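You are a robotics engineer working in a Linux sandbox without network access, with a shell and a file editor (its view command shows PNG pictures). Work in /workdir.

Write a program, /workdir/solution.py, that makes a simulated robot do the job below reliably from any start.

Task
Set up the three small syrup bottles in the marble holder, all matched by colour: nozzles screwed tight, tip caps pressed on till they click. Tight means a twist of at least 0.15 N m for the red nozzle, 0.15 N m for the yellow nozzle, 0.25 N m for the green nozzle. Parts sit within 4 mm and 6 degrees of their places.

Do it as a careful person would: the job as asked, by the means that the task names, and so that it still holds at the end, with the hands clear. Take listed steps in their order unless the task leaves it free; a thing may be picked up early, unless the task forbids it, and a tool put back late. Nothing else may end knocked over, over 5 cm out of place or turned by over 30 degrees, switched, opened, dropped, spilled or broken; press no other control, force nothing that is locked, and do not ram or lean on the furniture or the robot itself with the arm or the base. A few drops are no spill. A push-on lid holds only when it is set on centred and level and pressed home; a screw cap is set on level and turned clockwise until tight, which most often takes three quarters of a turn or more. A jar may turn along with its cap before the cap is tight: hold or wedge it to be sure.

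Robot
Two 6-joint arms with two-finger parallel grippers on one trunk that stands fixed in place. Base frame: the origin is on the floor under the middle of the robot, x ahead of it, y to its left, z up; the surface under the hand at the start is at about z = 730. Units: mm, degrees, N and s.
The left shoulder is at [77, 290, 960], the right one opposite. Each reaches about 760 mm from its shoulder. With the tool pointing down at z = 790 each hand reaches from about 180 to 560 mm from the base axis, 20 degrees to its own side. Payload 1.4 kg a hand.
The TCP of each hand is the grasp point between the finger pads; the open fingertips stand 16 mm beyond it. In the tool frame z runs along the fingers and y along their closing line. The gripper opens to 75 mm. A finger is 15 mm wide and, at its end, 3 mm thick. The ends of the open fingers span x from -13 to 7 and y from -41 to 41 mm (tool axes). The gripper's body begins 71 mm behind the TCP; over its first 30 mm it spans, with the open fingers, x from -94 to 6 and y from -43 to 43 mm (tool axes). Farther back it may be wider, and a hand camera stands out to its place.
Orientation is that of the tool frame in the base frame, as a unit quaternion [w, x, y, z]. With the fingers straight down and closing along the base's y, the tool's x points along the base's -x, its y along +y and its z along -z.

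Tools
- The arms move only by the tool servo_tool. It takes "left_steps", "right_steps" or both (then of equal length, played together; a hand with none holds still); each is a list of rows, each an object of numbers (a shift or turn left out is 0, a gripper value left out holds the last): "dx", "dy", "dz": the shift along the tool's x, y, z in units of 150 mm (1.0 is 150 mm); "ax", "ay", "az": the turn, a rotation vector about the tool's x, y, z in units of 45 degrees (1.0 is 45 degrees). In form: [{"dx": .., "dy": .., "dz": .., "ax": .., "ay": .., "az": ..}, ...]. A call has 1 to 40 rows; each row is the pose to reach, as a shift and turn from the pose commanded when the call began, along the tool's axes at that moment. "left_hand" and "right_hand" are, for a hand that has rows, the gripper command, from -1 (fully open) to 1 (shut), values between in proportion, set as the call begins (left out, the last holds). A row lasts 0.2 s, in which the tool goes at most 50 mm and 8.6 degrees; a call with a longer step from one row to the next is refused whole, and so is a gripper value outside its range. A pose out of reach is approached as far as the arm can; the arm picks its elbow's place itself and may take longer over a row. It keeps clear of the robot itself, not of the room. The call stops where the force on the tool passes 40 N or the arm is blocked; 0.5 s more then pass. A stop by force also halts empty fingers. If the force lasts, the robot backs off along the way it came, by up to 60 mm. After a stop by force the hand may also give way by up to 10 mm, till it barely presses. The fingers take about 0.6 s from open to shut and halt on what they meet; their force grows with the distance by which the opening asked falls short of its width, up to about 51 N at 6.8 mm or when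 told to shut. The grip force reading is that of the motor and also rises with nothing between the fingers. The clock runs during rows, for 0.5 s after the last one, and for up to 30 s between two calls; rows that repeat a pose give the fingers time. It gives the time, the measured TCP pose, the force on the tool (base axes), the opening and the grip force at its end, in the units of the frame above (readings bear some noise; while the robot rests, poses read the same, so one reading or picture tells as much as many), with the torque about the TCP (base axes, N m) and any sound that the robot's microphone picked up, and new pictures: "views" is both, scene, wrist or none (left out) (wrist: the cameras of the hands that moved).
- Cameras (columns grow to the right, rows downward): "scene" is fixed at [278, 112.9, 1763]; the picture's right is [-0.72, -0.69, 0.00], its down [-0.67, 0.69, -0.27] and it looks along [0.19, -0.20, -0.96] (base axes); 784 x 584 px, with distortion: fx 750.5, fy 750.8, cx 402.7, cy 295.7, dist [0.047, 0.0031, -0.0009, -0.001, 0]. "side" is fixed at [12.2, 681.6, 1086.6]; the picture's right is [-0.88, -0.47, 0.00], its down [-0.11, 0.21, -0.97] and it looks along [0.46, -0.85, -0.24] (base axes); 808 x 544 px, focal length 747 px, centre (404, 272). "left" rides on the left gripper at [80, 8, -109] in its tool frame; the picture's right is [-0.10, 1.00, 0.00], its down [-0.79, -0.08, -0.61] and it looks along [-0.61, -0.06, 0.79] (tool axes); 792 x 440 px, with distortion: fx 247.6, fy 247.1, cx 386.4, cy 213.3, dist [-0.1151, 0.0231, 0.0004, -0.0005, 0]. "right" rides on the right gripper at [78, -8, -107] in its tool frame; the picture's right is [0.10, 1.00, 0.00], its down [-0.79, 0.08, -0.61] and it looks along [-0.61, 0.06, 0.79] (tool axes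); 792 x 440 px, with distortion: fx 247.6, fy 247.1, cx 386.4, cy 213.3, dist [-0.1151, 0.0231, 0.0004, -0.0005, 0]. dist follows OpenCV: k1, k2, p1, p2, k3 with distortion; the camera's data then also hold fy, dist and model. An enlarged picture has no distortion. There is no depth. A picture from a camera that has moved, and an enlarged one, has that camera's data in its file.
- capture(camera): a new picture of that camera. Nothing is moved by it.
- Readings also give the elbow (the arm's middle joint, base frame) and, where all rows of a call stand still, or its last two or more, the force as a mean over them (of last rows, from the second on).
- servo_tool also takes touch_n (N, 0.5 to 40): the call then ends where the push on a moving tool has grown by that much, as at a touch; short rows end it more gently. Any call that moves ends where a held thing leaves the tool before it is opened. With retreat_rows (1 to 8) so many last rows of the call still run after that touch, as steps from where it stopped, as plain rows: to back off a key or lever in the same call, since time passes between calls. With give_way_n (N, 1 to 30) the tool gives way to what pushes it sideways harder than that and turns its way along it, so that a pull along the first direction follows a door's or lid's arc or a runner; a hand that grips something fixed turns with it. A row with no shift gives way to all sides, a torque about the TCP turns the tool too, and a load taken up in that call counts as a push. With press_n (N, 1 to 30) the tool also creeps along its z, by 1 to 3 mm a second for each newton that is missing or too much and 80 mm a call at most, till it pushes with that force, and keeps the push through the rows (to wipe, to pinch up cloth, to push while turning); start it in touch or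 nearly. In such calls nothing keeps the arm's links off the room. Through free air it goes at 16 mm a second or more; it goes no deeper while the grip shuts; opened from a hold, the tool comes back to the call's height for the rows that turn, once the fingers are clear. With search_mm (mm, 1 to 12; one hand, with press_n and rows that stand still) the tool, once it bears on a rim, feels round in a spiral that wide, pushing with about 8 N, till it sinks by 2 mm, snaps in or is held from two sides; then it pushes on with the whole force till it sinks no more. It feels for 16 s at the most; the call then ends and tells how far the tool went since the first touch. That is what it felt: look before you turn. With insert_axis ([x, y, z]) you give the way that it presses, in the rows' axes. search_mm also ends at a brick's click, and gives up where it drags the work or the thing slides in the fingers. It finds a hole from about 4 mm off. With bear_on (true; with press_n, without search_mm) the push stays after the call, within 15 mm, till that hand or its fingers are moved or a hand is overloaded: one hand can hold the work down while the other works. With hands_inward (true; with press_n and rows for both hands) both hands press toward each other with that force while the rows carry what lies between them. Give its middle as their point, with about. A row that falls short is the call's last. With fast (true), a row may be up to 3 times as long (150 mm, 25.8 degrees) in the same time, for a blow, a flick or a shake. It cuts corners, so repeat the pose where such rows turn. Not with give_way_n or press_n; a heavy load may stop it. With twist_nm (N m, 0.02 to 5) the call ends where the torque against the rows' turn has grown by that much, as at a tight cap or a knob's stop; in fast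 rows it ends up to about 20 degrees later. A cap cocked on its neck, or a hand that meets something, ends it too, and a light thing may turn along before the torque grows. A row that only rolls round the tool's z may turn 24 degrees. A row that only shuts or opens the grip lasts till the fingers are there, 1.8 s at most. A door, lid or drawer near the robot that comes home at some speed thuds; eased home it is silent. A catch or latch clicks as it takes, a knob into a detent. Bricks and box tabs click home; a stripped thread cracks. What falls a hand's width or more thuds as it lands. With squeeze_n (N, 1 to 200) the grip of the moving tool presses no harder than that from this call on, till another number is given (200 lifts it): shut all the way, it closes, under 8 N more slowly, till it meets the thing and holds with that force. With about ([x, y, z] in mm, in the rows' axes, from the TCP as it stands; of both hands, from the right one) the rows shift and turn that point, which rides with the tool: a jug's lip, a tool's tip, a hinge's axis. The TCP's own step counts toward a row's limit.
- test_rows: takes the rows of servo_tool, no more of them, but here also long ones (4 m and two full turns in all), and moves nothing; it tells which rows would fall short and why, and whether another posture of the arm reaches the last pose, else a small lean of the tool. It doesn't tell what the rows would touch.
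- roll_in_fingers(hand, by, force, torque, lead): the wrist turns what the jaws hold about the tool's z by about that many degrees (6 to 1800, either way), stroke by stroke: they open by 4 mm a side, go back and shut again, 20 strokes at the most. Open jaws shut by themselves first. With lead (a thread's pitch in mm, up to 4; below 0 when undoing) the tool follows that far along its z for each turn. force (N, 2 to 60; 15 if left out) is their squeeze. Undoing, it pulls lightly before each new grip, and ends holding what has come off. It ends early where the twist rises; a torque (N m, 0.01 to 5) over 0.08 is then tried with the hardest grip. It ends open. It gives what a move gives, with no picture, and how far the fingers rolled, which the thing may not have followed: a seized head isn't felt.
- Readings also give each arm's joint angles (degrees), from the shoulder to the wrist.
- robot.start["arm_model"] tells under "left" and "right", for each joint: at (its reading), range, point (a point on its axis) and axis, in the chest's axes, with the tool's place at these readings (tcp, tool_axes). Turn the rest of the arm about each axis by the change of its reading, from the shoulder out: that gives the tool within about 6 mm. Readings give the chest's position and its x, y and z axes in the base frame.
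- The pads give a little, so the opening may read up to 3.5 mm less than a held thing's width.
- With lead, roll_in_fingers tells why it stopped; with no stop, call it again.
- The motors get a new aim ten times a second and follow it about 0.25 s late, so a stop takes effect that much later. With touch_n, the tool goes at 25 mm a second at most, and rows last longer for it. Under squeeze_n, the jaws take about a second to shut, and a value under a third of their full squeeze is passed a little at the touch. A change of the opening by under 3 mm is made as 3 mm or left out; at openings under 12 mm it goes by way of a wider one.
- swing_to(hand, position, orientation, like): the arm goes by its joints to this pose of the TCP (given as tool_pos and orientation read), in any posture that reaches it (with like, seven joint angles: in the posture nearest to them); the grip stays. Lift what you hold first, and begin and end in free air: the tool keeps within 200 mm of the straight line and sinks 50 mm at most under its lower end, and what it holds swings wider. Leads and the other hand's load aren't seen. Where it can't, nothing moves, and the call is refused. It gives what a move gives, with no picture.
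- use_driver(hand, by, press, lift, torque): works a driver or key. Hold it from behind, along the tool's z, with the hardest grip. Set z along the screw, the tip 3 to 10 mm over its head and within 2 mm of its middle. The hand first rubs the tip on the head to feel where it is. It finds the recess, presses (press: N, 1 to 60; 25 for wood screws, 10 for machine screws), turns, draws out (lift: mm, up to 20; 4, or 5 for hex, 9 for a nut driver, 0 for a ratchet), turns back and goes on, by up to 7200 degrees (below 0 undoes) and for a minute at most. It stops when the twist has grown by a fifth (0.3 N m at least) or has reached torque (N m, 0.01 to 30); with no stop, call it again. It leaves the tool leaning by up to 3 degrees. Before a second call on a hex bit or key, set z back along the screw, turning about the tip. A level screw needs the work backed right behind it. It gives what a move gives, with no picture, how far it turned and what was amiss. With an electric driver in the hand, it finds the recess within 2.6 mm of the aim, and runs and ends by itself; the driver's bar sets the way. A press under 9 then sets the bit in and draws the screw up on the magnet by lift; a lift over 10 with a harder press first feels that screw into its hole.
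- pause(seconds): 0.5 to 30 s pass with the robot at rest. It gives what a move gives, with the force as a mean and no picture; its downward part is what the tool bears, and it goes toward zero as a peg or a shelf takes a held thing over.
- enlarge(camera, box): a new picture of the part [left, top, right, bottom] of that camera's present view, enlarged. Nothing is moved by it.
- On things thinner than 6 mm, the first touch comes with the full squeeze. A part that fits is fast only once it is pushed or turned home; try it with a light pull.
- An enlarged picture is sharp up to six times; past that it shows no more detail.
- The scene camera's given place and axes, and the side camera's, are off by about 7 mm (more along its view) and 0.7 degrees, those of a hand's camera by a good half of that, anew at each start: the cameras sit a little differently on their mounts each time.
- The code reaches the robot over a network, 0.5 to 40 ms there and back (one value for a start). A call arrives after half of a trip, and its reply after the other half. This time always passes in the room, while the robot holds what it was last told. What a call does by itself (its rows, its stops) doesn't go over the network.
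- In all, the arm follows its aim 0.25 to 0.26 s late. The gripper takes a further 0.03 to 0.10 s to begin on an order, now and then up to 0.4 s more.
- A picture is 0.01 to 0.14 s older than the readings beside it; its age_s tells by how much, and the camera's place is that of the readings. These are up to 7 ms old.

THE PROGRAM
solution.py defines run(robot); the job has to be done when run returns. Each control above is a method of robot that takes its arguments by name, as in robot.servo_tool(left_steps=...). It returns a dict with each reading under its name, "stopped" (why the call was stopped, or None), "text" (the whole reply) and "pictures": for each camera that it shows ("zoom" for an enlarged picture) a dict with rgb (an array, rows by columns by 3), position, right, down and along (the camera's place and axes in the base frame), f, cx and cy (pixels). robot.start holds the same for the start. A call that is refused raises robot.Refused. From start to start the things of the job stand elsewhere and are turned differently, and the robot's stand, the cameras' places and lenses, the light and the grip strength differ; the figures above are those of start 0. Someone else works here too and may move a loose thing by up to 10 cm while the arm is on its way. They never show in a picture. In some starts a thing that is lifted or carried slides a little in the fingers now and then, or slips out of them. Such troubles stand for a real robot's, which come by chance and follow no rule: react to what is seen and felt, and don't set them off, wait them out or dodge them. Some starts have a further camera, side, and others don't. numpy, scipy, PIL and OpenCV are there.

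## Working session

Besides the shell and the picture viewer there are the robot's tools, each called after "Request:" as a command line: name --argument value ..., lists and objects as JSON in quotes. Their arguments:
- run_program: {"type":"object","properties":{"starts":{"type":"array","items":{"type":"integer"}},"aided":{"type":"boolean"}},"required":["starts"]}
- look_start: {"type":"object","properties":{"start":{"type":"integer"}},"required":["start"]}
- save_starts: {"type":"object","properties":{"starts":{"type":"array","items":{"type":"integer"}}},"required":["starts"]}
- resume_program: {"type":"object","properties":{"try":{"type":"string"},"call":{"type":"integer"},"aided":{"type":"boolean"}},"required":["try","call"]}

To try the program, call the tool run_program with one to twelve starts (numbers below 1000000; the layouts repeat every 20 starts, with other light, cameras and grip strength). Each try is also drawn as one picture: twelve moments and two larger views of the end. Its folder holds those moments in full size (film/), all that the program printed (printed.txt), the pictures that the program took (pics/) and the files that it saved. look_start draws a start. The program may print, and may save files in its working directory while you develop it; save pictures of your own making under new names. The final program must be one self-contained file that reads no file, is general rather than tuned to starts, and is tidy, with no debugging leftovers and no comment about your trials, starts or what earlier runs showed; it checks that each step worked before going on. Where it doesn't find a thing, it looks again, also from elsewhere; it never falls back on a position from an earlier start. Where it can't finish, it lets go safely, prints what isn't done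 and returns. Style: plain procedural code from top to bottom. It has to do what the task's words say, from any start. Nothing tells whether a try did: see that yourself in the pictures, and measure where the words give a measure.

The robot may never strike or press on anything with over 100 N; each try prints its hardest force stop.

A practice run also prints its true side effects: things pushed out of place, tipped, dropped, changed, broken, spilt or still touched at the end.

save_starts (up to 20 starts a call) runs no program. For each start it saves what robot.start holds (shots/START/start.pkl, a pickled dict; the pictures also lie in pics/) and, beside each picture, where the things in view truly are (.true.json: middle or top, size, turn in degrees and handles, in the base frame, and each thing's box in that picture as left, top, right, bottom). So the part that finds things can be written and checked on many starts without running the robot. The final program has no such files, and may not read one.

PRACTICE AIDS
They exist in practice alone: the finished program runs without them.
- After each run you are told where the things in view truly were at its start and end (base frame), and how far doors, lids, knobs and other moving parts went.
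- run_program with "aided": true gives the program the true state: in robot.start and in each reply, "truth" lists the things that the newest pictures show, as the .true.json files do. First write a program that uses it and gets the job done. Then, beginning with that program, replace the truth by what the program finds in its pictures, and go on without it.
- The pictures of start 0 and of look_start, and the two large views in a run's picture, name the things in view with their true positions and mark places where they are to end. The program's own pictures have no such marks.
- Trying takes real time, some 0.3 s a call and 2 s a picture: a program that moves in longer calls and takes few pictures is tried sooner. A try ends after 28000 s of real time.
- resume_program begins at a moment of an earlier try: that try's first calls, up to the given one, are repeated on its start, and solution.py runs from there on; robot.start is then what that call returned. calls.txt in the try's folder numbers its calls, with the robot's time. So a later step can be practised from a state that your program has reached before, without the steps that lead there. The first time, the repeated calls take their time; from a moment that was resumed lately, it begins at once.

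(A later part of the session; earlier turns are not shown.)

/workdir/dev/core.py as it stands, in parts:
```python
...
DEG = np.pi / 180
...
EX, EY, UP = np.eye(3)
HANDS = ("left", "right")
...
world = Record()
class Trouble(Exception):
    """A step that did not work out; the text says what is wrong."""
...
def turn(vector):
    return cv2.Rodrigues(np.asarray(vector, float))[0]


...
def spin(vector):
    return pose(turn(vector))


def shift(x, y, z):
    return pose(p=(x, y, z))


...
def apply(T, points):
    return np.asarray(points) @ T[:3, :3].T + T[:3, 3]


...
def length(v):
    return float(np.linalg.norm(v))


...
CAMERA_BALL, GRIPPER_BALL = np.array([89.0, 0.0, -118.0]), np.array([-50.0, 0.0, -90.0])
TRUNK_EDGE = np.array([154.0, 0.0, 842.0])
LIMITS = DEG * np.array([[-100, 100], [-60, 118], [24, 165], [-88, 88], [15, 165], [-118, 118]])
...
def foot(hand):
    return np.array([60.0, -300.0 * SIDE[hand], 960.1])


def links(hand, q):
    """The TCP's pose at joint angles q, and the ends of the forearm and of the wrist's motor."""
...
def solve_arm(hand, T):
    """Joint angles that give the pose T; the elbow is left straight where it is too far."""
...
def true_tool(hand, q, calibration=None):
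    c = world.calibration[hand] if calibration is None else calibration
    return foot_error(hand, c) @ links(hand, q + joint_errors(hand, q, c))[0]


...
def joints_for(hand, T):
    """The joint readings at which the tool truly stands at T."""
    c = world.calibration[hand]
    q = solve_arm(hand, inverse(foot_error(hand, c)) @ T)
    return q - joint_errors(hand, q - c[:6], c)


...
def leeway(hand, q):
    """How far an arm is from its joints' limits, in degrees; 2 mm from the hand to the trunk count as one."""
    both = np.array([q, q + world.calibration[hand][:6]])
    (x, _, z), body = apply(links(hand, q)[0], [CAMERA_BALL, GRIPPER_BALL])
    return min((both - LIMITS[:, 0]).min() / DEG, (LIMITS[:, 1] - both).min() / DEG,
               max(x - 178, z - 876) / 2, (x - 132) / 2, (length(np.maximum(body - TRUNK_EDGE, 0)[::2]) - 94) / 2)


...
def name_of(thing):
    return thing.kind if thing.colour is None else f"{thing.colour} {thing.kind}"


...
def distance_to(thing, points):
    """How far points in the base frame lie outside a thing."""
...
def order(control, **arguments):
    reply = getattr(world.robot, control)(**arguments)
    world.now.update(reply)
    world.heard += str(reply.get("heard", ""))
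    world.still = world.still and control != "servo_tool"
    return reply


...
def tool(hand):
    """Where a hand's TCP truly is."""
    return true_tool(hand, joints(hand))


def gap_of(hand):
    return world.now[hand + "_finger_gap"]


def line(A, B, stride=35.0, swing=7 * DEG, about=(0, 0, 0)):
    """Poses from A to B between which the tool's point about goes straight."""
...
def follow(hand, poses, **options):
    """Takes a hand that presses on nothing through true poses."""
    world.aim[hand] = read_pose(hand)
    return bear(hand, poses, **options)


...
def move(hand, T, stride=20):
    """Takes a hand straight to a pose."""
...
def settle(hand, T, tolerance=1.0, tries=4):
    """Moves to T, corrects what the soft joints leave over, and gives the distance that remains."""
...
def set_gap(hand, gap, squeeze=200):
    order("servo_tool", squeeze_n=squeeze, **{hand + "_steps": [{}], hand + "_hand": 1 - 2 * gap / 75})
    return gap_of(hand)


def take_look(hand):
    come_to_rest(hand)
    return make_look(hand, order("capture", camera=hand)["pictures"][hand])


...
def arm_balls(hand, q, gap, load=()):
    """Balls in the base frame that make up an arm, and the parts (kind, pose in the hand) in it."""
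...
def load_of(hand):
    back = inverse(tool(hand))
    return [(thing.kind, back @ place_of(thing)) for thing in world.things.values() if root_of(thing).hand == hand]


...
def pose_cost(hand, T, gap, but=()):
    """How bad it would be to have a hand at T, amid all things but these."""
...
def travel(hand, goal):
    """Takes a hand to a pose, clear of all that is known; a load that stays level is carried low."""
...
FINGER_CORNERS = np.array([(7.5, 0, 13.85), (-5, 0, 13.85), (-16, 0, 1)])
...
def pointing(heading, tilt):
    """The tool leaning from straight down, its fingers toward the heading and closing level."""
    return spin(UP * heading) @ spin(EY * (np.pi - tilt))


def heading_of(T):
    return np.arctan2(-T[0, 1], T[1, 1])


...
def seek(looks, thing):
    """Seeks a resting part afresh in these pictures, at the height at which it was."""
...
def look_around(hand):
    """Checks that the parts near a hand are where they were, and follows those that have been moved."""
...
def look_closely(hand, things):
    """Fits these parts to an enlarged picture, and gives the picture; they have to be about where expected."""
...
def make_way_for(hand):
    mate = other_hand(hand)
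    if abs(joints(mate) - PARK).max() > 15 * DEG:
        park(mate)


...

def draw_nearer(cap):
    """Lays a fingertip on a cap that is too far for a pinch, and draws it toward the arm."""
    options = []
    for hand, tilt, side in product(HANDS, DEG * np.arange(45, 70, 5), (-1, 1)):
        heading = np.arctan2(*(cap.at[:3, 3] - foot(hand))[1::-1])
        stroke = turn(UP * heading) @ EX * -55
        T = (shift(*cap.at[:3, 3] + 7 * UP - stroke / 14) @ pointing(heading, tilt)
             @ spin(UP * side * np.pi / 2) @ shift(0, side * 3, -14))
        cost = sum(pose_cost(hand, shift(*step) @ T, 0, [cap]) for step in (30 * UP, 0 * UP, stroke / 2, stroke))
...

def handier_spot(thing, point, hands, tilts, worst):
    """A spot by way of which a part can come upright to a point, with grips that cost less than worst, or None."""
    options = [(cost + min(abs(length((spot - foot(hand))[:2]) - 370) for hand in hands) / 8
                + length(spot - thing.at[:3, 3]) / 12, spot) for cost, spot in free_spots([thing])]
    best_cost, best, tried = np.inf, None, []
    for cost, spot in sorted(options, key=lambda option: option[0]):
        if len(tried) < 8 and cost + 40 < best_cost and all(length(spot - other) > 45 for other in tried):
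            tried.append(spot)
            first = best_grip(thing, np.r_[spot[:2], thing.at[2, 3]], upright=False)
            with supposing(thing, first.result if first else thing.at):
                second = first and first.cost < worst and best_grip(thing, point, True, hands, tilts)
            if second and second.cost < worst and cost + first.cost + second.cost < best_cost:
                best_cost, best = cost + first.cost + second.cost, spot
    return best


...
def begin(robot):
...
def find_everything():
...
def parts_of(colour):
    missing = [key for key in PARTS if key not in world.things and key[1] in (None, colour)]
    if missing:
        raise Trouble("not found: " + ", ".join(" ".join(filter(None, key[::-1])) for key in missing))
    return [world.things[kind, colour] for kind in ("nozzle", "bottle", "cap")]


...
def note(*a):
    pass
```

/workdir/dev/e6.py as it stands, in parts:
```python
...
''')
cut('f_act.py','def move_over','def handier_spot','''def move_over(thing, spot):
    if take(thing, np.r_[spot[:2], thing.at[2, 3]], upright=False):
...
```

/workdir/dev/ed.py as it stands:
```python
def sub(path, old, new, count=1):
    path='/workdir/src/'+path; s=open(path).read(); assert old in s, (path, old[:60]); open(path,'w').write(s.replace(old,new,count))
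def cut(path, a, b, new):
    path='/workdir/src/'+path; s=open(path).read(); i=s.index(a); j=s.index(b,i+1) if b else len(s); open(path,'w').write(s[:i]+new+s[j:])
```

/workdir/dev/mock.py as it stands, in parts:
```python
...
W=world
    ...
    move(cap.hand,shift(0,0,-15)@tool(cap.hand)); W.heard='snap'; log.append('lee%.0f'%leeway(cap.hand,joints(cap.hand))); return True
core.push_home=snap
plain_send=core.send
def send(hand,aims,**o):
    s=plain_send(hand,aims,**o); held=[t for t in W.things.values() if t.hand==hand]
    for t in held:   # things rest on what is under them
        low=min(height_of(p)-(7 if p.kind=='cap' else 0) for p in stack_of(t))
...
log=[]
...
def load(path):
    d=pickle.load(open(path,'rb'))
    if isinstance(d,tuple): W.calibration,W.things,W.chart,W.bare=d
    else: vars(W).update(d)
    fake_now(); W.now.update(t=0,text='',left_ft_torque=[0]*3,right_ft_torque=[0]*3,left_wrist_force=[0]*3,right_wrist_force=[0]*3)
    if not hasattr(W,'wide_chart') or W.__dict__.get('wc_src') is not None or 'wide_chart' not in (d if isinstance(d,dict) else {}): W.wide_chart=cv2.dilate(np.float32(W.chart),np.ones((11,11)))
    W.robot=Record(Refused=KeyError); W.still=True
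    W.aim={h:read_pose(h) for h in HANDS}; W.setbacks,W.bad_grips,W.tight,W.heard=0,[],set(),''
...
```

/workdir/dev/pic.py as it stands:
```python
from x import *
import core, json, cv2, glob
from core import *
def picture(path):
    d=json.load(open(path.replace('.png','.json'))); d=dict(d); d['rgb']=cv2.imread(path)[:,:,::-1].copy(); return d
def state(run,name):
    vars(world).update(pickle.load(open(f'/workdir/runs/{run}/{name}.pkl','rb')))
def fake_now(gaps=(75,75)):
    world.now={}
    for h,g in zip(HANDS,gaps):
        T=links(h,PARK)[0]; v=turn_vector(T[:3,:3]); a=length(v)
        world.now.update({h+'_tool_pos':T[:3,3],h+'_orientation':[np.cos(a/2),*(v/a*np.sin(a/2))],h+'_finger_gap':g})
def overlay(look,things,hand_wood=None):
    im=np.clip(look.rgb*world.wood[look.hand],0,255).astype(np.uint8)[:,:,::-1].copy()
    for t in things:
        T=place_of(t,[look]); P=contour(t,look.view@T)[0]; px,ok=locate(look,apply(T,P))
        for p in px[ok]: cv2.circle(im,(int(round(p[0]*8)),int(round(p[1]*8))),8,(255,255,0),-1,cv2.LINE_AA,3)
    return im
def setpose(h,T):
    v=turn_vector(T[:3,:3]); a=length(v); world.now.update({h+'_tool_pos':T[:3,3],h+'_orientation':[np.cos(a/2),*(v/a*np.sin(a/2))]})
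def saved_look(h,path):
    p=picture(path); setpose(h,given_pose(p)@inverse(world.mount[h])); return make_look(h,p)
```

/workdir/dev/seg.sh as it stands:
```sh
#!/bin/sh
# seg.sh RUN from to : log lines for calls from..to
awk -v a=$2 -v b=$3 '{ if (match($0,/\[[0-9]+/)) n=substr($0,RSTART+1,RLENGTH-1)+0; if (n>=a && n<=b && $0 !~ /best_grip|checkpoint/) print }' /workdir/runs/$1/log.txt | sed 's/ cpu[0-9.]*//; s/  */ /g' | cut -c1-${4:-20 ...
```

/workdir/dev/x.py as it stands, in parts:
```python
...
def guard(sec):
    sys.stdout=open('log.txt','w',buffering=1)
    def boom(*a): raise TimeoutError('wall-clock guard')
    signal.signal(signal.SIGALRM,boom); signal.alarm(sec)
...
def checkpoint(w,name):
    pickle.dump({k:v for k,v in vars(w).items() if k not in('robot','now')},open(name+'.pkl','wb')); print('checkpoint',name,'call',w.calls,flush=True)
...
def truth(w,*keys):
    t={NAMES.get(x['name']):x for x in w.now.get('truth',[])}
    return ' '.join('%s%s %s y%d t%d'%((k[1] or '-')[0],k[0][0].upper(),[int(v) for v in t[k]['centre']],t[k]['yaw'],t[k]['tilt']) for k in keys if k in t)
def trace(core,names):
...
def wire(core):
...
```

View /workdir/runs/032_start43/film.png

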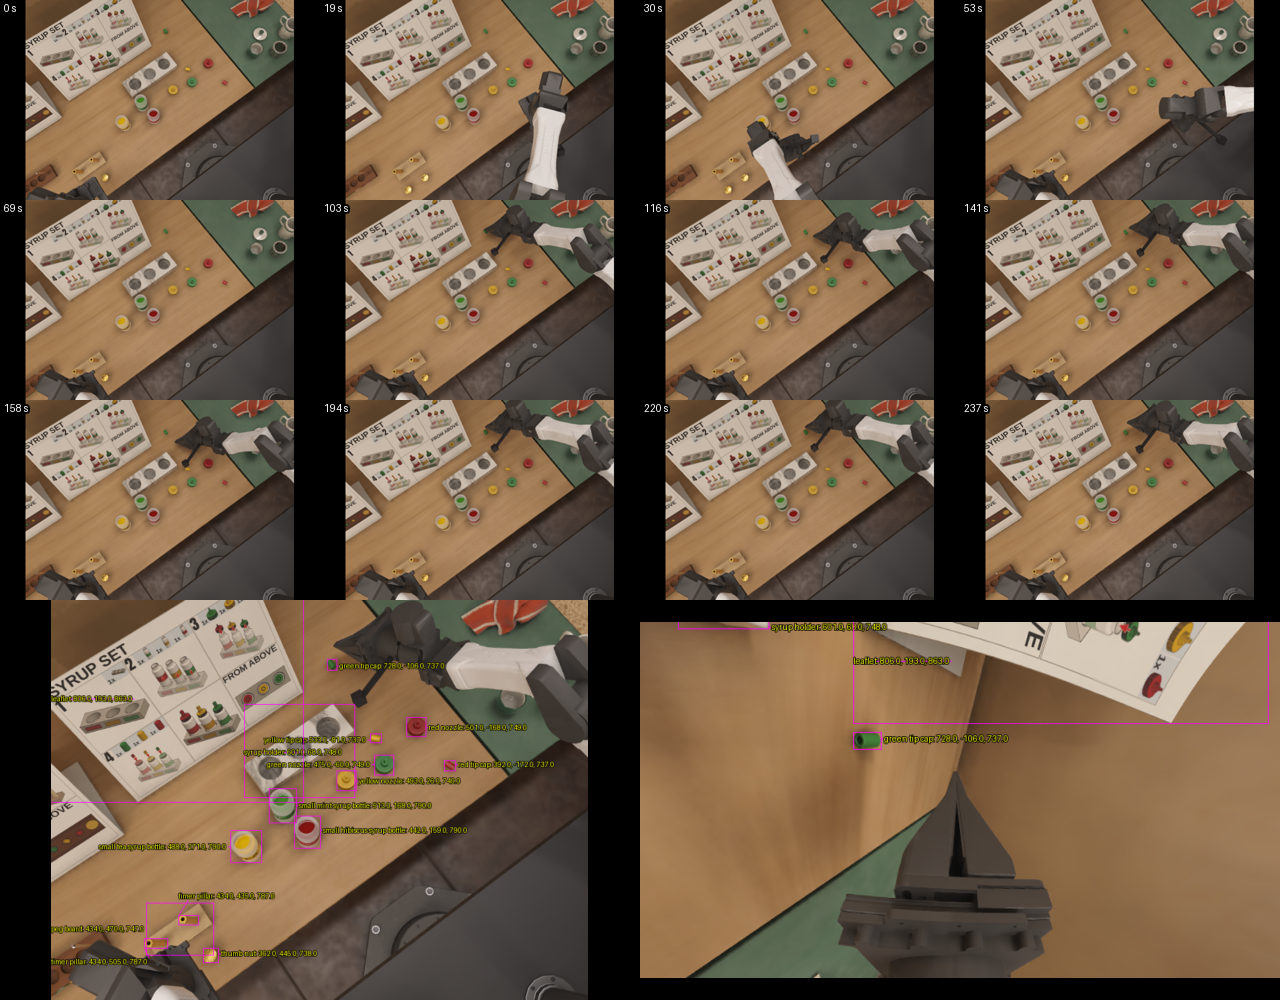

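```bash
cd /workdir/dev; cat > e70.py <<'E'
from ed import *
cut('f_act.py','def draw_nearer(cap):','def handier_spot(','''def far_pinch(cap):
    """The hand and pose for the near end of a far cap; rolled, with one fingertip on the table, a hand lies flatter."""
    options, rolls = [], [sign * roll for sign in (-1, 1) for roll in (30, 37, 44, 51)]
    for hand, swing, tilt, roll in product(HANDS, range(-12, 13, 4), range(52, 61, 2), rolls):
        heading = np.arctan2(*(cap.at[:3, 3] - foot(hand))[1::-1])
        T = pointing(heading + swing * DEG, tilt * DEG) @ spin(UP * roll * DEG)
        low = -np.sign(T[2, 1])
        aside = low * T[:3, 1] * (1 - UP) / length(T[:2, 1])
        tip = cap.at[:3, 3] + 10 * aside - turn(UP * heading) @ (3, 0, 5.5)
        T, skew = shift(*tip) @ T @ shift(*-FINGER_CORNERS[0] - 13 * low * EY), abs(aside @ cap.at[:3, 2])
        if skew < 0.5:
            options.append((pose_cost(hand, T, 26, [cap]) / 3 + abs(roll) + 40 * skew, hand, T))
    cost, hand, T = min(options + [(np.inf, None, None)], key=lambda option: option[0])
    if cost == np.inf:
        raise Trouble(f"the {name_of(cap)} is out of reach")
    return hand, T


def draw_nearer(cap):
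    """Draws a cap that is too far for a level grip over the table toward the arm."""
    (hand, T), planned = far_pinch(cap), cap.at[:3, 3].copy()
    make_way_for(hand)
    set_gap(hand, 26)
    travel(hand, shift(0, 0, 12) @ T @ shift(0, 0, -25))
    look_around(hand)
    if length(cap.at[:3, 3] - planned) > 12:
        return
    look_closely(hand, [cap])
    nearest, T = far_pinch(cap)
    if nearest == hand:
        settle(hand, shift(0, 0, 10) @ T, 1.5, 3)
        note('above', hand, cap)
        move(hand, shift(0, 0, -12) @ T, 4)
        note('laid on', hand, cap)
        set_gap(hand, 0, 20)
        note('shut', hand, cap)
        stroke = (foot(hand) - cap.at[:3, 3]) * (1 - UP)
        follow(hand, line(tool(hand), shift(*60 * stroke / length(stroke)) @ tool(hand), 6))
        note('drawn', hand, cap)
        set_gap(hand, 26)
        move(hand, shift(0, 0, 25) @ tool(hand) @ shift(0, 0, -15), 8)
        seek([take_look(hand)], cap)
        note('after', hand, cap)


''')
sub('a_kin.py','''    (x, _, z), body = apply(links(hand, q)[0], [CAMERA_BALL, GRIPPER_BALL])
    return min((both - LIMITS[:, 0]).min() / DEG, (LIMITS[:, 1] - both).min() / DEG,
               max(x - 178, z - 876) / 2, (x - 132) / 2, (length(np.maximum(body - TRUNK_EDGE, 0)[::2]) - 94) / 2)
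''','''    T, chain = links(hand, q)
    (x, _, z), body = apply(T, [CAMERA_BALL, GRIPPER_BALL])
    from_edge = np.hypot(*np.maximum([body, *chain[1:]] - TRUNK_EDGE, 0).T[::2]) - (94, 56, 48, 48)
    return min((both - LIMITS[:, 0]).min() / DEG, (LIMITS[:, 1] - both).min() / DEG,
               max(x - 178, z - 876) / 2, (x - 132) / 2, from_edge.min() / 2)
''')
E
python3 e70.py; sh build.sh; cat > ../solution.py <<'E'
import sys; sys.path.insert(0,'/workdir/dev')
from x import *
import core; wire(core)
from core import *
trace(core,['find_everything','draw_nearer','handier_spot','far_pinch'][:3])
def run(robot):
    guard(600)
    begin(robot)
    find_everything(); checkpoint(world,'c1')
    cap=world.things['cap','green']
    try:
        for _ in range(3):
            draw_nearer(cap)
            if cap.at[0,3]<705: break
    except Trouble as e: print('Setback',e)
    order('capture',camera='scene'); print('END',truth(world,('cap','green')))
E
cat > t62.py <<'E'
import pickle,sys,time
sys.path.insert(0,'.')
from core import *
np.set_printoptions(precision=1,suppress=True,linewidth=200)
for k in (3,23,43):
    vars(world).update(pickle.load(open('../runs/032_start%d/c1.pkl'%k,'rb')))
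    cap=world.things['cap','green']
    for x in (732,738,744):
        cap.at[0,3]=x; t=time.time()
        h,T=far_pinch(cap); print(k,x,h,T[:3,3],'slope',np.arcsin(T[2,1])/DEG,'pads',heading_of(T)/DEG,joints_for(h,T)/DEG,time.time()-t)
E
timeout 100 python3 t62.py; (timeout 500 python3 mock.py 0 w3.pkl w12.pkl w13.pkl > m1.txt 2>&1 &) ; (timeout 500 python3 mock.py 0 w17.pkl w18.pkl ../runs/031_start6/c1.pkl > m2.txt 2>&1 &); sed -n 60,100p mock.py
```

```text
3 732 right [ 722.9 -112.9  748.7] slope 23.86033071478948 pads -6.86254362490839 [13.7 86.8 29.2 13.6 91.4 37.3] 0.35741281509399414
3 738 right [ 728.7 -114.9  749.3] slope 29.929053826227356 pads -7.1007272877661185 [12.2 87.9 28.9 10.9 87.  41.2] 0.2968921661376953
3 744 right [ 734.1 -116.5  749.7] slope 36.093430408237786 pads -11.482930956462749 [11.6 87.9 31.   6.8 86.5 48. ] 0.24108219146728516
23 732 right [ 722.9 -113.2  748.7] slope 23.86033071478948 pads -6.883655066008181 [13.7 86.7 29.2 13.7 91.3 37.4] 0.34070849418640137
23 738 right [ 728.7 -115.2  749.3] slope 29.929053826227356 pads -7.121679516236806 [12.2 87.8 28.8 10.9 86.9 41.3] 0.2946031093597412
23 744 right [ 734.1 -116.8  749.7] slope 36.093430408237786 pads -11.503726117876013 [11.5 87.8 30.9  6.9 86.4 48.2] 0.2385087013244629
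43 732 right [ 723.1 -112.2  748.7] slope 23.86033071478948 pads -2.771097207855071 [12.9 87.5 27.5 14.7 87.4 34.1] 0.3557929992675781
43 738 right [ 728.7 -113.8  749.3] slope 29.929053826227356 pads -7.009969687747494 [12.2 87.1 30.2 10.4 86.9 40.9] 0.3152780532836914
43 744 right [ 734.1 -115.4  749.7] slope 36.093430408237786 pads -11.392852911594629 [11.5 87.2 32.2  6.4 86.4 47.7] 0.2553837299346924
spy('best_grip',lambda a,r:last.__setitem__(0,r))
spy('take',lambda a,r:r and '%s:%s t%.0f c%.0f'%(a[0].kind[0].upper(),a[0].hand[0],np.arcsin(tool(a[0].hand)[2,0]*-1)/DEG,last[0].cost))
plain_way=core.best_way
def best_way(hand,ways,room):
    way=plain_way(hand,ways,room); L=load_of(hand)
    if not way: log.append('NOWAY%d'%room)
    elif room==14: log.append('h%.0f'%max(min(apply(T@at,SOLIDS[k][0])[:,2].min() for k,at in L)-TABLE for T in way))
    return way
core.best_way=best_way
def load(path):
    d=pickle.load(open(path,'rb'))
    if isinstance(d,tuple): W.calibration,W.things,W.chart,W.bare=d
    else: vars(W).update(d)
    fake_now(); W.now.update(t=0,text='',left_ft_torque=[0]*3,right_ft_torque=[0]*3,left_wrist_force=[0]*3,right_wrist_force=[0]*3)
    if not hasattr(W,'wide_chart') or W.__dict__.get('wc_src') is not None or 'wide_chart' not in (d if isinstance(d,dict) else {}): W.wide_chart=cv2.dilate(np.float32(W.chart),np.ones((11,11)))
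    W.robot=Record(Refused=KeyError); W.still=True
    W.aim={h:read_pose(h) for h in HANDS}; W.setbacks,W.bad_grips,W.tight,W.heard=0,[],set(),''
if __name__=='__main__':
  flip=int(sys.argv[1])
  for path in sys.argv[2:]:
    load(path); print('==',path,'holder',W.things['holder',None].at[:2,3].round(),'%.0f'%(np.arctan2(*W.things['holder',None].at[1::-1,0])/DEG),flush=True)
    for c in COLOURS:
        cap=W.things['cap',c]
        if flip and is_lying(cap.at): cap.at=cap.at@spin(EY*np.pi)
    for col in sorted(COLOURS,key=lambda c:-well_of(c)[0]):
        log.clear(); t0=time.process_time(); r0=W.now['t']
        try:
            for step in (core.set_nozzle_on,core.tighten,core.press_cap_on,core.seat_bottle): W.step,W.colour=step.__name__,col; step(*parts_of(col))
        except Trouble as e:
            print('  ',col,' '.join(log),'TROUBLE',step.__name__,e,flush=True); break
        print('  ',col,' '.join(log),'| cpu %.0f robot %.0f'%(time.process_time()-t0,W.now['t']-r0),{k:round(v) for k,v in near.items()} or '',flush=True); near.clear()
```

Request:
run_program --starts '[3,23,43,63]' --aided true

```text
start 3: the program ran to its end; ended at 111 s after 49 calls; force stops 0; side effects: none; picture: runs/033_start3/film.png
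truly, at the start (base frame, mm): syrup holder middle [601.0, 67.0, 748.0], turned 91.0 degrees; small hibiscus syrup bottle middle [442.0, 158.0, 790.0], turned 87.0 degrees; small tea syrup bottle middle [488.0, 271.0, 790.0], turned -112.0 degrees; small mint syrup bottle middle [513.0, 167.0, 790.0], turned -4.0 degrees; red nozzle middle [501.0, -168.0, 749.0], turned 46.0 degrees; red tip cap middle [392.0, -172.0, 737.0], turned -161.0 degrees; yellow nozzle middle [493.0, 25.0, 749.0], turned -167.0 degrees; yellow tip cap middle [533.0, -81.0, 737.0], turned 39.0 degrees; green nozzle middle [474.0, -60.0, 749.0], turned -15.0 degrees; green tip cap middle [732.0, -109.0, 737.0], turned -2.0 degrees; little teapot middle [417.0, -530.0, 771.0], turned 0.0 degrees; infuser basket middle [374.0, -435.0, 757.0], turned -90.0 degrees; little teapot lid middle [477.0, -435.0, 746.0], turned -90.0 degrees; little cup middle [427.0, -355.0, 755.0], turned -90.0 degrees; timer pillar middle [434.0, 505.0, 787.0], turned -90.0 degrees; timer pillar middle [434.0, 435.0, 787.0], turned -90.0 degrees
truly, at the end (base frame, mm): syrup holder middle [601.0, 67.0, 748.0], turned 91.0 degrees; small hibiscus syrup bottle middle [442.0, 158.0, 790.0], turned 87.0 degrees; small tea syrup bottle middle [488.0, 271.0, 790.0], turned -112.0 degrees; small mint syrup bottle middle [513.0, 167.0, 790.0], turned -4.0 degrees; red nozzle middle [501.0, -168.0, 749.0], turned 46.0 degrees; red tip cap middle [392.0, -172.0, 737.0], turned -161.0 degrees; yellow nozzle middle [493.0, 25.0, 749.0], turned -167.0 degrees; yellow tip cap middle [533.0, -81.0, 737.0], turned 39.0 degrees; green nozzle middle [474.0, -60.0, 749.0], turned -15.0 degrees; green tip cap middle [672.0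, -121.0, 737.0], turned 86.0 degrees; timer pillar middle [434.0, 435.0, 787.0], turned -90.0 degrees; thumb nut middle [362.0, 445.0, 738.0], turned -90.0 degrees; timer pillar middle [434.0, 505.0, 787.0], turned -90.0 degrees; thumb nut middle [362.0, 520.0, 738.0], turned -90.0 degrees; peg board middle [434.0, 470.0, 747.0], turned -90.0 degrees; little cup middle [427.0, -355.0, 755.0], turned -90.0 degrees

start 23: the program ran to its end; ended at 115 s after 50 calls; force stops 0; side effects: none; picture: runs/033_start23/film.png
truly, at the start (base frame, mm): syrup holder middle [601.0, 67.0, 748.0], turned 91.0 degrees; small hibiscus syrup bottle middle [442.0, 158.0, 790.0], turned 87.0 degrees; small tea syrup bottle middle [488.0, 271.0, 790.0], turned -112.0 degrees; small mint syrup bottle middle [513.0, 167.0, 790.0], turned -4.0 degrees; red nozzle middle [501.0, -168.0, 749.0], turned 46.0 degrees; red tip cap middle [392.0, -172.0, 737.0], turned -161.0 degrees; yellow nozzle middle [493.0, 25.0, 749.0], turned -167.0 degrees; yellow tip cap middle [533.0, -81.0, 737.0], turned 39.0 degrees; green nozzle middle [474.0, -60.0, 749.0], turned -15.0 degrees; green tip cap middle [732.0, -109.0, 737.0], turned -2.0 degrees; infuser basket middle [374.0, -435.0, 757.0], turned -90.0 degrees; little teapot middle [417.0, -530.0, 771.0], turned 0.0 degrees; little cup middle [427.0, -355.0, 755.0], turned -90.0 degrees; little teapot lid middle [477.0, -435.0, 746.0], turned -90.0 degrees; timer pillar middle [434.0, 435.0, 787.0], turned -90.0 degrees; thumb nut middle [362.0, 445.0, 738.0], turned -90.0 degrees
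truly, at the end (base frame, mm): syrup holder middle [601.0, 67.0, 748.0], turned 91.0 degrees; small hibiscus syrup bottle middle [442.0, 158.0, 790.0], turned 87.0 degrees; small tea syrup bottle middle [488.0, 271.0, 790.0], turned -112.0 degrees; small mint syrup bottle middle [513.0, 167.0, 790.0], turned -4.0 degrees; red nozzle middle [501.0, -168.0, 749.0], turned 46.0 degrees; red tip cap middle [392.0, -172.0, 737.0], turned -161.0 degrees; yellow nozzle middle [493.0, 25.0, 749.0], turned -167.0 degrees; yellow tip cap middle [533.0, -81.0, 737.0], turned 39.0 degrees; green nozzle middle [474.0, -60.0, 749.0], turned -15.0 degrees; green tip cap middle [677.0, -121.0, 737.0], turned 85.0 degrees; timer pillar middle [434.0, 435.0, 787.0], turned -90.0 degrees; thumb nut middle [362.0, 445.0, 738.0], turned -90.0 degrees; timer pillar middle [434.0, 505.0, 787.0], turned -90.0 degrees; thumb nut middle [362.0, 520.0, 738.0], turned -90.0 degrees; peg board middle [434.0, 470.0, 747.0], turned -90.0 degrees; little cup middle [427.0, -355.0, 755.0], turned -90.0 degrees

start 43: the program ran to its end; ended at 114 s after 52 calls; force stops 0; side effects: none; picture: runs/033_start43/film.png
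truly, at the start (base frame, mm): syrup holder middle [601.0, 68.0, 748.0], turned 91.0 degrees; small hibiscus syrup bottle middle [442.0, 159.0, 790.0], turned 87.0 degrees; small tea syrup bottle middle [488.0, 271.0, 790.0], turned -112.0 degrees; small mint syrup bottle middle [513.0, 168.0, 790.0], turned -4.0 degrees; red nozzle middle [501.0, -168.0, 749.0], turned 46.0 degrees; red tip cap middle [392.0, -172.0, 737.0], turned -161.0 degrees; yellow nozzle middle [493.0, 26.0, 749.0], turned -167.0 degrees; yellow tip cap middle [533.0, -81.0, 737.0], turned 39.0 degrees; green nozzle middle [475.0, -60.0, 749.0], turned -15.0 degrees; green tip cap middle [732.0, -108.0, 737.0], turned -2.0 degrees; infuser basket middle [374.0, -435.0, 757.0], turned -90.0 degrees; little teapot middle [417.0, -530.0, 771.0], turned 0.0 degrees; timer pillar middle [434.0, 505.0, 787.0], turned -90.0 degrees; timer pillar middle [434.0, 435.0, 787.0], turned -90.0 degrees; thumb nut middle [362.0, 445.0, 738.0], turned -90.0 degrees; little cup middle [427.0, -355.0, 755.0], turned -90.0 degrees
truly, at the end (base frame, mm): syrup holder middle [601.0, 68.0, 748.0], turned 91.0 degrees; small hibiscus syrup bottle middle [442.0, 159.0, 790.0], turned 87.0 degrees; small tea syrup bottle middle [488.0, 271.0, 790.0], turned -112.0 degrees; small mint syrup bottle middle [513.0, 168.0, 790.0], turned -4.0 degrees; red nozzle middle [501.0, -168.0, 749.0], turned 46.0 degrees; red tip cap middle [392.0, -172.0, 737.0], turned -161.0 degrees; yellow nozzle middle [493.0, 26.0, 749.0], turned -167.0 degrees; yellow tip cap middle [533.0, -81.0, 737.0], turned 39.0 degrees; green nozzle middle [475.0, -60.0, 749.0], turned -15.0 degrees; green tip cap middle [681.0, -122.0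, 737.0], turned 74.0 degrees; timer pillar middle [434.0, 435.0, 787.0], turned -90.0 degrees; thumb nut middle [362.0, 445.0, 738.0], turned -90.0 degrees; timer pillar middle [434.0, 505.0, 787.0], turned -90.0 degrees; thumb nut middle [362.0, 520.0, 738.0], turned -90.0 degrees; peg board middle [434.0, 470.0, 747.0], turned -90.0 degrees; little cup middle [427.0, -355.0, 755.0], turned -90.0 degrees

start 63: the program ran to its end; ended at 113 s after 50 calls; force stops 0; side effects: none; picture: runs/033_start63/film.png
truly, at the start (base frame, mm): syrup holder middle [601.0, 68.0, 748.0], turned 91.0 degrees; small hibiscus syrup bottle middle [442.0, 159.0, 790.0], turned 87.0 degrees; small tea syrup bottle middle [488.0, 271.0, 790.0], turned -112.0 degrees; small mint syrup bottle middle [513.0, 168.0, 790.0], turned -4.0 degrees; red nozzle middle [501.0, -168.0, 749.0], turned 46.0 degrees; red tip cap middle [392.0, -172.0, 737.0], turned -161.0 degrees; yellow nozzle middle [493.0, 26.0, 749.0], turned -167.0 degrees; yellow tip cap middle [533.0, -81.0, 737.0], turned 39.0 degrees; green nozzle middle [475.0, -60.0, 749.0], turned -15.0 degrees; green tip cap middle [732.0, -108.0, 737.0], turned -2.0 degrees; little teapot middle [417.0, -530.0, 771.0], turned 0.0 degrees; timer pillar middle [434.0, 505.0, 787.0], turned -90.0 degrees; thumb nut middle [362.0, 520.0, 738.0], turned -90.0 degrees; infuser basket middle [374.0, -435.0, 757.0], turned -90.0 degrees; timer pillar middle [434.0, 435.0, 787.0], turned -90.0 degrees; thumb nut middle [362.0, 445.0, 738.0], turned -90.0 degrees
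truly, at the end (base frame, mm): syrup holder middle [601.0, 68.0, 748.0], turned 91.0 degrees; small hibiscus syrup bottle middle [442.0, 159.0, 790.0], turned 87.0 degrees; small tea syrup bottle middle [488.0, 271.0, 790.0], turned -112.0 degrees; small mint syrup bottle middle [513.0, 168.0, 790.0], turned -4.0 degrees; red nozzle middle [501.0, -168.0, 749.0], turned 46.0 degrees; red tip cap middle [392.0, -172.0, 737.0], turned -161.0 degrees; yellow nozzle middle [493.0, 26.0, 749.0], turned -167.0 degrees; yellow tip cap middle [531.0, -79.0, 737.0], turned 133.0 degrees; green nozzle middle [475.0, -60.0, 749.0], turned -15.0 degrees; green tip cap middle [680.0, -123.0, 737.0], turned -102.0 degrees; timer pillar middle [434.0, 435.0, 787.0], turned -90.0 degrees; thumb nut middle [362.0, 445.0, 738.0], turned -90.0 degrees; timer pillar middle [434.0, 505.0, 787.0], turned -90.0 degrees; thumb nut middle [362.0, 520.0, 738.0], turned -90.0 degrees; peg board middle [434.0, 470.0, 747.0], turned -90.0 degrees; little cup middle [427.0, -355.0, 755.0], turned -90.0 degrees
```

```bash
cd /workdir; cat dev/m1.txt dev/m2.txt | cut -c1-260; for k in 3 63; do sed -n '5,30p' runs/033_start$k/log.txt | cut -c1-200; done
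```

```text
== w3.pkl holder [603.  67.] 91
   red B:l t-0 c7 h10 MOVE bottle->(360,0) N:r t0 c15 h134 hold r arc5 c21 C:r t-10 c16 lee22 N:l t40 c14 h50 | cpu 23 robot 195 
   yellow B:l t-0 c7 h10 MOVE bottle->(360,0) N:l t-0 c14 h134 hold r arc5 c21 C:r t25 c13 h9 MOVE cap->(400,-160) C:r t-5 c15 lee13 N:l t30 c12 h50 | cpu 23 robot 230 
Traceback (most recent call last):
  File "/workdir/dev/mock.py", line 87, in <module>
    for step in (core.set_nozzle_on,core.tighten,core.press_cap_on,core.seat_bottle): W.step,W.colour=step.__name__,col; step(*parts_of(col))
                                                                                                                         ~~~~^^^^^^^^^^^^^^^^
  File "/workdir/dev/core.py", line 1872, in press_cap_on
    hand = fetch(cap, nozzle.at[:3, 3] + UP * CAP_SEAT, tilts=CAP_TILTS)
  File "/workdir/dev/core.py", line 1624, in fetch
    draw_nearer(thing)
    ~~~~~~~~~~~^^^^^^^
  File "/workdir/dev/core.py", line 1595, in draw_nearer
    seek([take_look(hand)], cap)
          ~~~~~~~~~^^^^^^
  File "/workdir/dev/core.py", line 959, in take_look
    return make_look(hand, order("capture", camera=hand)["pictures"][hand])
                           ~~~~~^^^^^^^^^^^^^^^^^^^^^^^^
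  File "/workdir/dev/mock.py", line 8, in fake_order
    assert control=='servo_tool',control
           ^^^^^^^^^^^^^^^^^^^^^
AssertionError: capture
== w17.pkl holder [497. 107.] 158
   red B:l t-0 c4 h11 MOVE bottle->(400,0) N:r t-5 c8 h24 MOVE nozzle->(300,20) N:l t-0 c12 h134 hold r arc6 c16 C:r t-5 c14 lee16 N:l t25 c12 h50 | cpu 20 robot 242 
   yellow B:l t-0 c8 h45 MOVE bottle->(380,20) N:l t-0 c14 h133 hold r arc5 c21 C:r t45 c19 h9 MOVE cap->(420,-200) C:r t35 c12 lee20 N:l t10 c9 h50 | cpu 29 robot 225 
   green B:l t-0 c8 h42 MOVE bottle->(380,0) N:r t30 c15 h10 MOVE nozzle->(400,-140) N:r t0 c13 h134 hold r arc6 c16 C:l t20 c14 h54 MOVE cap->(400,-140) C:l t35 c15 lee18 N:l t-0 c8 h50 | cpu 21 robot 266 
== w18.pkl holder [617. 182.] 91
   red B:l t0 c6 h11 MOVE bottle->(300,-20) N:r t0 c14 h135 hold r arc5 c28 C:r t35 c12 lee19 N:l t35 c15 h50 | cpu 36 robot 188 
   yellow B:l t0 c5 h10 MOVE bottle->(320,100) N:l t0 c13 h134 N:l t0 c6 h10 MOVE nozzle->(380,0) hold r arc6 c17 C:l t40 c18 lee22 N:l t30 c12 h50 | cpu 16 robot 217 
   green B:l t-0 c8 h10 MOVE bottle->(380,0) N:r t0 c14 h134 hold r arc6 c17 C:r t40 c18 h52 MOVE cap->(400,140) C:l t-5 c16 lee14 N:l t30 c12 h50 | cpu 22 robot 236 
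== ../runs/031_start6/c1.pkl holder [514.   8.] -10
   green B:l t-5 c8 h48 MOVE bottle->(420,-60) N:r t0 c14 h134 hold l arc6 c42 C:r t25 c14 h9 MOVE cap->(420,-220) C:r t-5 c15 lee12 N:r t40 c14 h50 | cpu 22 robot 234 {('tighten', 'yellow nozzle'): -3}
   yellow B:l t-0 c7 h10 MOVE bottle->(300,40) N:r t0 c11 h134 hold r arc5 c41 C:r t-5 c22 lee10 N:l t20 c10 h50 | cpu 22 robot 207 
   red B:l t-0 c5 h10 MOVE bottle->(360,60) N:r t0 c8 h10 MOVE nozzle->(300,-60) N:l t-0 c13 h134 hold l arc5 c21 C:r t-5 c16 lee15 N:l t-0 c8 h50 | cpu 25 robot 240 
[33-35 t94 cpu0.1] travel right [ 705.6 -121.4  775.4] -> None 
[37-38 t95 cpu0.1] look_closely right ['green cap'] -> ok green cap fit 0.88/66 [ 737.8 -106.7  735.3] | gC [732, -109, 737] y-2 t90
  *[41] above q7 41 green cap [ 737.8 -106.7  735.3] tilt 90.1 F [-4.  -0.2 -0.7] Mz -0.03 gap 25.8 gN [474, -60, 749] y-15 t0 gC [732, -109, 737] y-2 t90
  *[42] laid on q7 41 green cap [ 737.8 -106.7  735.3] tilt 90.1 F [2.1 0.2 2.7] Mz 0.01 gap 25.8 gN [474, -60, 749] y-15 t0 gC [732, -109, 737] y-2 t90
  *[43] shut q7 41 green cap [ 737.8 -106.7  735.3] tilt 90.1 F [0.4 0.3 0.1] Mz 0.04 gap 12.6 gN [474, -60, 749] y-15 t0 gC [731, -110, 737] y-94 t90
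  *[44] drawn q7 42 green cap [ 737.8 -106.7  735.3] tilt 90.1 F [4.9 1.1 3.6] Mz 0.05 gap 12.6 gN [474, -60, 749] y-15 t0 gC [672, -124, 737] y-110 t88
[48-48 t111 cpu0.1] seek [1] green cap -> True 
  *[48] after q7 41 green cap [ 671.  -121.7  736.6] tilt 90.0 F [ 2.   0.9 -0.2] Mz 0.04 gap 25.5 gN [474, -60, 749] y-15 t0 gC [672, -121, 737] y86 t89
END gC [672, -121, 737] y86 t89
[33-35 t94 cpu0.1] travel right [ 705.3 -119.7  775.4] -> None 
[37-38 t95 cpu0.0] look_closely right ['green cap'] -> ok green cap fit 0.79/66 [ 739.1 -107.1  735.3] | gC [732, -108, 737] y-2 t90
  *[41] above q7 44 green cap [ 739.1 -107.1  735.3] tilt 90.1 F [4.5 0.6 0.6] Mz -0.01 gap 26.0 gN [475, -60, 749] y-15 t0 gC [732, -108, 737] y-2 t90
  *[42] laid on q7 44 green cap [ 739.1 -107.1  735.3] tilt 90.1 F [-8.6 -2.7  3.3] Mz -0.03 gap 26.0 gN [475, -60, 749] y-15 t0 gC [732, -108, 737] y-2 t90
  *[43] shut q7 44 green cap [ 739.1 -107.1  735.3] tilt 90.1 F [-1.  -0.9  1.9] Mz -0.02 gap 12.2 gN [475, -60, 749] y-15 t0 gC [731, -111, 737] y-100 t91
  *[44] drawn q7 44 green cap [ 739.1 -107.1  735.3] tilt 90.1 F [2.8 0.4 1. ] Mz 0.01 gap 12.2 gN [475, -60, 749] y-15 t0 gC [680, -123, 737] y-104 t89
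[49-49 t113 cpu0.1] seek [1] green cap -> True 
  *[49] after q7 44 green cap [ 678.6 -123.2  736.6] tilt 90.0 F [ 1.7 -0.9 -0.5] Mz 0.00 gap 26.2 gN [475, -60, 749] y-15 t0 gC [680, -123, 737] y-102 t90
END gC [680, -123, 737] y-102 t90
```

```bash
cd /workdir/dev; cat > t63.py <<'E'
import mock
from mock import *
import inspect
load('../runs/031_start6/c1.pkl')
plain=mock.watch
seen={}
def watch(h,T):
    q=solve_arm(h,T); pts,r=arm_balls(h,q,gap_of(h),load_of(h))
    t=W.things['nozzle','yellow']; d=distance_to(t,pts)-r
    if d.min()<8: print([f.function for f in inspect.stack()[3:7]],h,'%.1f'%d.min(),d.argmin(),len(d),r[d.argmin()],pts[d.argmin()].round(),true_tool(h,q)[:3,3].round(),gap_of(h))
mock.watch=watch
print(W.things['nozzle','yellow'].at[:3,3])
for step in (core.set_nozzle_on,core.tighten): W.step,W.colour=step.__name__,'green'; step(*parts_of('green'))
print(log)
E
timeout 200 python3 t63.py
python3 - <<'E'
import re
s=open('mock.py').read()
s=s.replace("core.push_home=snap\n","core.push_home=snap\ndef drawn(cap):\n    far_pinch(cap); cap.at[0,3]-=55; log.append('DRAW')\ncore.draw_nearer=drawn\n")
open('mock.py','w').write(s)
E
(timeout 500 python3 mock.py 0 w3.pkl w12.pkl w13.pkl > m1.txt 2>&1 &)
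```

```text
[ 330.47 -140.14  730.03]
['send', 'bear', 'follow', 'travel'] left 4.9 142 176 0.0 [ 336. -152.  757.] [388. -78. 825.] 75.0
['send', 'bear', 'follow', 'travel'] left 4.8 142 176 0.0 [ 336. -152.  754.] [388. -78. 823.] 75.0
['send', 'bear', 'follow', 'move'] left 5.2 142 176 0.0 [ 339. -150.  753.] [391. -77. 821.] 75.0
['send', 'bear', 'follow', 'move'] left 2.6 142 176 0.0 [ 352. -143.  746.] [404. -70. 815.] 75.0
['send', 'bear', 'follow', 'move'] left 2.8 146 176 16.0 [ 358. -150.  761.] [417. -62. 809.] 75.0
['send', 'bear', 'follow', 'move'] left 3.1 146 176 16.0 [ 362. -148.  760.] [420. -60. 808.] 75.0
['steady', 'g', 'tighten', '<module>'] left 3.1 146 176 16.0 [ 362. -148.  760.] [420. -60. 808.] 75.0
['steady', 'g', 'tighten', '<module>'] left 3.1 146 176 16.0 [ 362. -148.  760.] [420. -60. 808.] 75.0
['send', 'bear', 'follow', 'steady'] left -3.2 146 176 16.0 [ 354. -136.  757.] [420. -60. 805.] 46.0
['send', 'bear', 'follow', 'steady'] left -3.2 146 176 16.0 [ 354. -136.  757.] [420. -60. 805.] 46.0
['send', 'relax', 'tighten', '<module>'] left -3.2 146 176 16.0 [ 354. -136.  757.] [420. -60. 805.] 46.0
['send', 'relax', 'tighten', '<module>'] left -3.2 146 176 16.0 [ 354. -136.  757.] [420. -60. 805.] 46.0
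['tighten', '<module>'] left -3.2 146 176 16.0 [ 354. -136.  757.] [420. -60. 805.] 46.0
['tighten', '<module>'] left -3.2 146 176 16.0 [ 354. -136.  757.] [420. -60. 805.] 46.0
['send', 'bear', 'follow', 'move'] left 0.8 146 176 16.0 [ 359. -150.  759.] [417. -61. 806.] 75.0
['send', 'bear', 'follow', 'move'] left 2.3 145 176 16.0 [ 322. -117.  764.] [404. -70. 812.] 75.0
['send', 'bear', 'follow', 'move'] left 5.4 142 176 0.0 [ 336. -152.  752.] [388. -79. 820.] 75.0
['B:l t-5 c8', 'h48', 'MOVE bottle->(420,-60)', 'N:r t0 c14', 'h134', 'hold l arc6 c42']
```

```bash
cd /workdir; python3 - <<'E'
import glob,os,json,re
for run in ('031_start2','031_start7'):
    fs=sorted(glob.glob('runs/%s/c*.pkl'%run),key=lambda f:int(re.findall(r'c(\d+)\.pkl',f)[0]))
    print(run,[(os.path.basename(f),round(os.path.getmtime(f)-os.path.getmtime(fs[0]))) for f in fs])
E
grep -E "^\[|^checkpoint" runs/031_start2/log.txt | cut -c1-120; sh dev/seg.sh 031_start2 75 175 170 | head -150
```

```text
031_start2 [('c1.pkl', 0), ('c2.pkl', 282), ('c3.pkl', 694), ('c4.pkl', 855), ('c5.pkl', 954), ('c6.pkl', 1118), ('c7.pkl', 1467), ('c8.pkl', 1626), ('c9.pkl', 1711), ('c10.pkl', 1735), ('c11.pkl', 1842), ('c12.pkl', 1988), ('c13.pkl', 2347), ('c14.pkl', 2491)]
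031_start7 [('c1.pkl', 0), ('c2.pkl', 207), ('c3.pkl', 721), ('c4.pkl', 1033), ('c5.pkl', 1109), ('c6.pkl', 1245), ('c7.pkl', 1425), ('c8.pkl', 1599), ('c9.pkl', 1961), ('c10.pkl', 2187), ('c11.pkl', 2354), ('c12.pkl', 2513), ('c13.pkl', 2912), ('c14.pkl', 3073)]
[0-32 t71 cpu18.3] find_everything -> None 
checkpoint c1 call 32
[32-141 t220 cpu5.1] set_nozzle_on red nozzle red bottle red cap -> None 
checkpoint c2 call 141
[141-267 t400 cpu2.9] tighten red nozzle red bottle red cap -> None 
checkpoint c3 call 267
[267-341 t489 cpu6.5] press_cap_on red nozzle red bottle red cap -> None 
checkpoint c4 call 341
[341-380 t539 cpu10.2] seat_bottle red nozzle red bottle red cap -> None 
checkpoint c5 call 380
[380-439 t636 cpu5.1] set_nozzle_on yellow nozzle yellow bottle yellow cap -> None 
checkpoint c6 call 439
[439-542 t786 cpu2.7] tighten yellow nozzle yellow bottle yellow cap -> None 
checkpoint c7 call 542
[542-610 t880 cpu4.4] press_cap_on yellow nozzle yellow bottle yellow cap -> None 
checkpoint c8 call 610
[610-645 t928 cpu10.2] seat_bottle yellow nozzle yellow bottle yellow cap -> None 
checkpoint c9 call 645
[645-654 t944 cpu2.5] set_nozzle_on green nozzle green bottle green cap -> RAISED 
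checkpoint c10 call 654
[654-662 t956 cpu0.2] back_out -> None 
[662-696 t1025 cpu1.3] look_again -> None 
checkpoint c11 call 696
[696-750 t1109 cpu6.5] set_nozzle_on green nozzle green bottle green cap -> None 
checkpoint c12 call 750
[750-862 t1272 cpu2.8] tighten green nozzle green bottle green cap -> None 
checkpoint c13 call 862
[862-924 t1357 cpu3.7] press_cap_on green nozzle green bottle green cap -> None 
checkpoint c14 call 924
[924-957 t1409 cpu8.8] seat_bottle green nozzle green bottle green cap -> None 
[957-960 t1415 cpu0.1] travel left [275.5 452.7 963.2] -> None 
[960-962 t1417 cpu0.0] travel right [ 277.1 -446.7  964. ] -> None 
 *[80] lined q7 -102 red nozzle [384.5 -1.2 851.1] tilt 0.3 F [-0.8 0.1 -0.3] Mz 0.02 gap 37.8 rB [388, -2, 790] y60 t0 rN [390, -2, 871] y-147 t0
 *[82] turned q7 -73 red nozzle [383.9 -4.7 849.6] tilt 0.6 F [-2.4 -2.3 3.3] Mz 0.06 gap 37.8 rB [388, -1, 790] y59 t0 rN [389, -5, 870] y-176 t1
 [87-87 t166] seek [1] green bottle -> False 
 [87-88 t166] look_closely right ['red nozzle', 'red bottle'] -> ok red nozzle fit 0.82/34 [384.1 -1.8 861.2] red bottle fit 0.71/68 [383.7 -1.3 730.4] | rN [389, -2, 880
 [88-98 t175] line_up red nozzle 0 [383.7 -1.3 852.4] -> None err [ 0.1 -0.1 2. ]
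 *[98] lined q7 -102 red nozzle [383.6 -1.1 850.3] tilt 0.6 F [ 0.9 -0.4 2.3] Mz 0.02 gap 37.8 rB [388, -2, 790] y59 t0 rN [389, -2, 869] y-147 t0
 *[100] turned q7 -72 red nozzle [383.8 -4.3 849.9] tilt 0.7 F [-1.4 -2.3 4.2] Mz 0.09 gap 37.8 rB [388, 1, 790] y53 t0 rN [389, -5, 870] y-176 t1
 [106-106 t184] seek [1] green bottle -> False 
 [106-107 t184] look_closely right ['red nozzle', 'red bottle'] -> ok red nozzle fit 0.85/34 [385.3 -0.8 865. ] red bottle fit 0.74/68 [383.7 0.8 730.5] | rN [390, -1, 88
 [107-116 t192] line_up red nozzle 0 [385.3 -0. 852.5] -> None err [-0.7 -0.3 1.2]
 *[116] lined q7 -102 red nozzle [386. 0.3 851.2] tilt 0.9 F [-0.1 1.3 0. ] Mz -0.01 gap 37.8 rB [388, 0, 790] y53 t0 rN [391, 0, 870] y-147 t1
 *[118] turned q7 -72 red nozzle [384.7 -1.7 850.8] tilt 0.7 F [1.5 1.4 5.7] Mz 0.12 gap 37.8 rB [387, 2, 790] y47 t0 rN [390, -3, 870] y-177 t1
 [124-124 t200] seek [1] green bottle -> False 
 [124-125 t200] look_closely right ['red nozzle', 'red bottle'] -> ok red nozzle fit 0.94/34 [386.6 0.7 863.5] red bottle fit 0.72/68 [382.7 1.7 730.6] | rN [391, 1, 882]
 [125-133 t208] line_up red nozzle 0 [381.1 2.5 852.6] -> None err [-0.7 -0.6 0.9]
 *[133] lined q7 -101 red nozzle [381.7 3. 851.6] tilt 0.6 F [-1.1 -0.9 0.3] Mz 0.00 gap 37.8 rB [387, 1, 790] y47 t0 rN [387, 2, 871] y-147 t0
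 *[135] turned q7 -71 red nozzle [379.2 3.4 843. ] tilt 0.1 F [0.9 1.1 1.9] Mz 0.07 gap 37.8 rB [385, 1, 790] y18 t1 rN [385, 2, 862] y-177 t1
 *[138] ran q7 106 red nozzle [378.5 3.7 841.2] tilt 0.4 F [0.3 0.3 5.5] Mz 0.06 gap 37.8 rB [385, 3, 790] y-70 t0 rN [384, 2, 861] y-5 t1
 [141-144 t231] travel right [ 277.1 -446.7 964. ] -> None 
 [145-149 t244] travel left [349.1 -18.8 822.8] -> None 
 [152-153 t246] look_closely left ['red nozzle'] -> ok red nozzle fit 0.96/78 [378.3 1. 842.5] | rN [385, 3, 861] y-6 t0
 [141-158 t253] steady red nozzle red cap -> left cost 14 head -142 arc 6 z 78 
 [159-162 t262] travel right [377.9 1.9 884. ] -> None 
 [162-164 t263] look_closely right ['red nozzle'] -> ok red nozzle fit 0.98/47 [380.2 4.1 842.1] | rN [386, 3, 861] y-5 t0
 [165-167 t264] look_closely right ['red nozzle'] -> ok red nozzle fit 0.98/51 [380.4 3.8 842.6] | rN [386, 3, 861] y-5 t0
 *[171] stroke q7 -17 red nozzle [379.6 3.2 842.1] tilt 0.5 F [-2. -3.9 0.4] Mz 0.09 gap 37.8 rB [386, 3, 790] y-69 t1 rN [385, 3, 860] y-54 t1
 [174-177 t278] look_closely right ['red nozzle'] -> ok red nozzle fit 0.87/52 [379. 4.1 842.4] | rN [385, 3, 861] y-54 t1
[141-267 t400] tighten red nozzle red bottle red cap -> None 
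```

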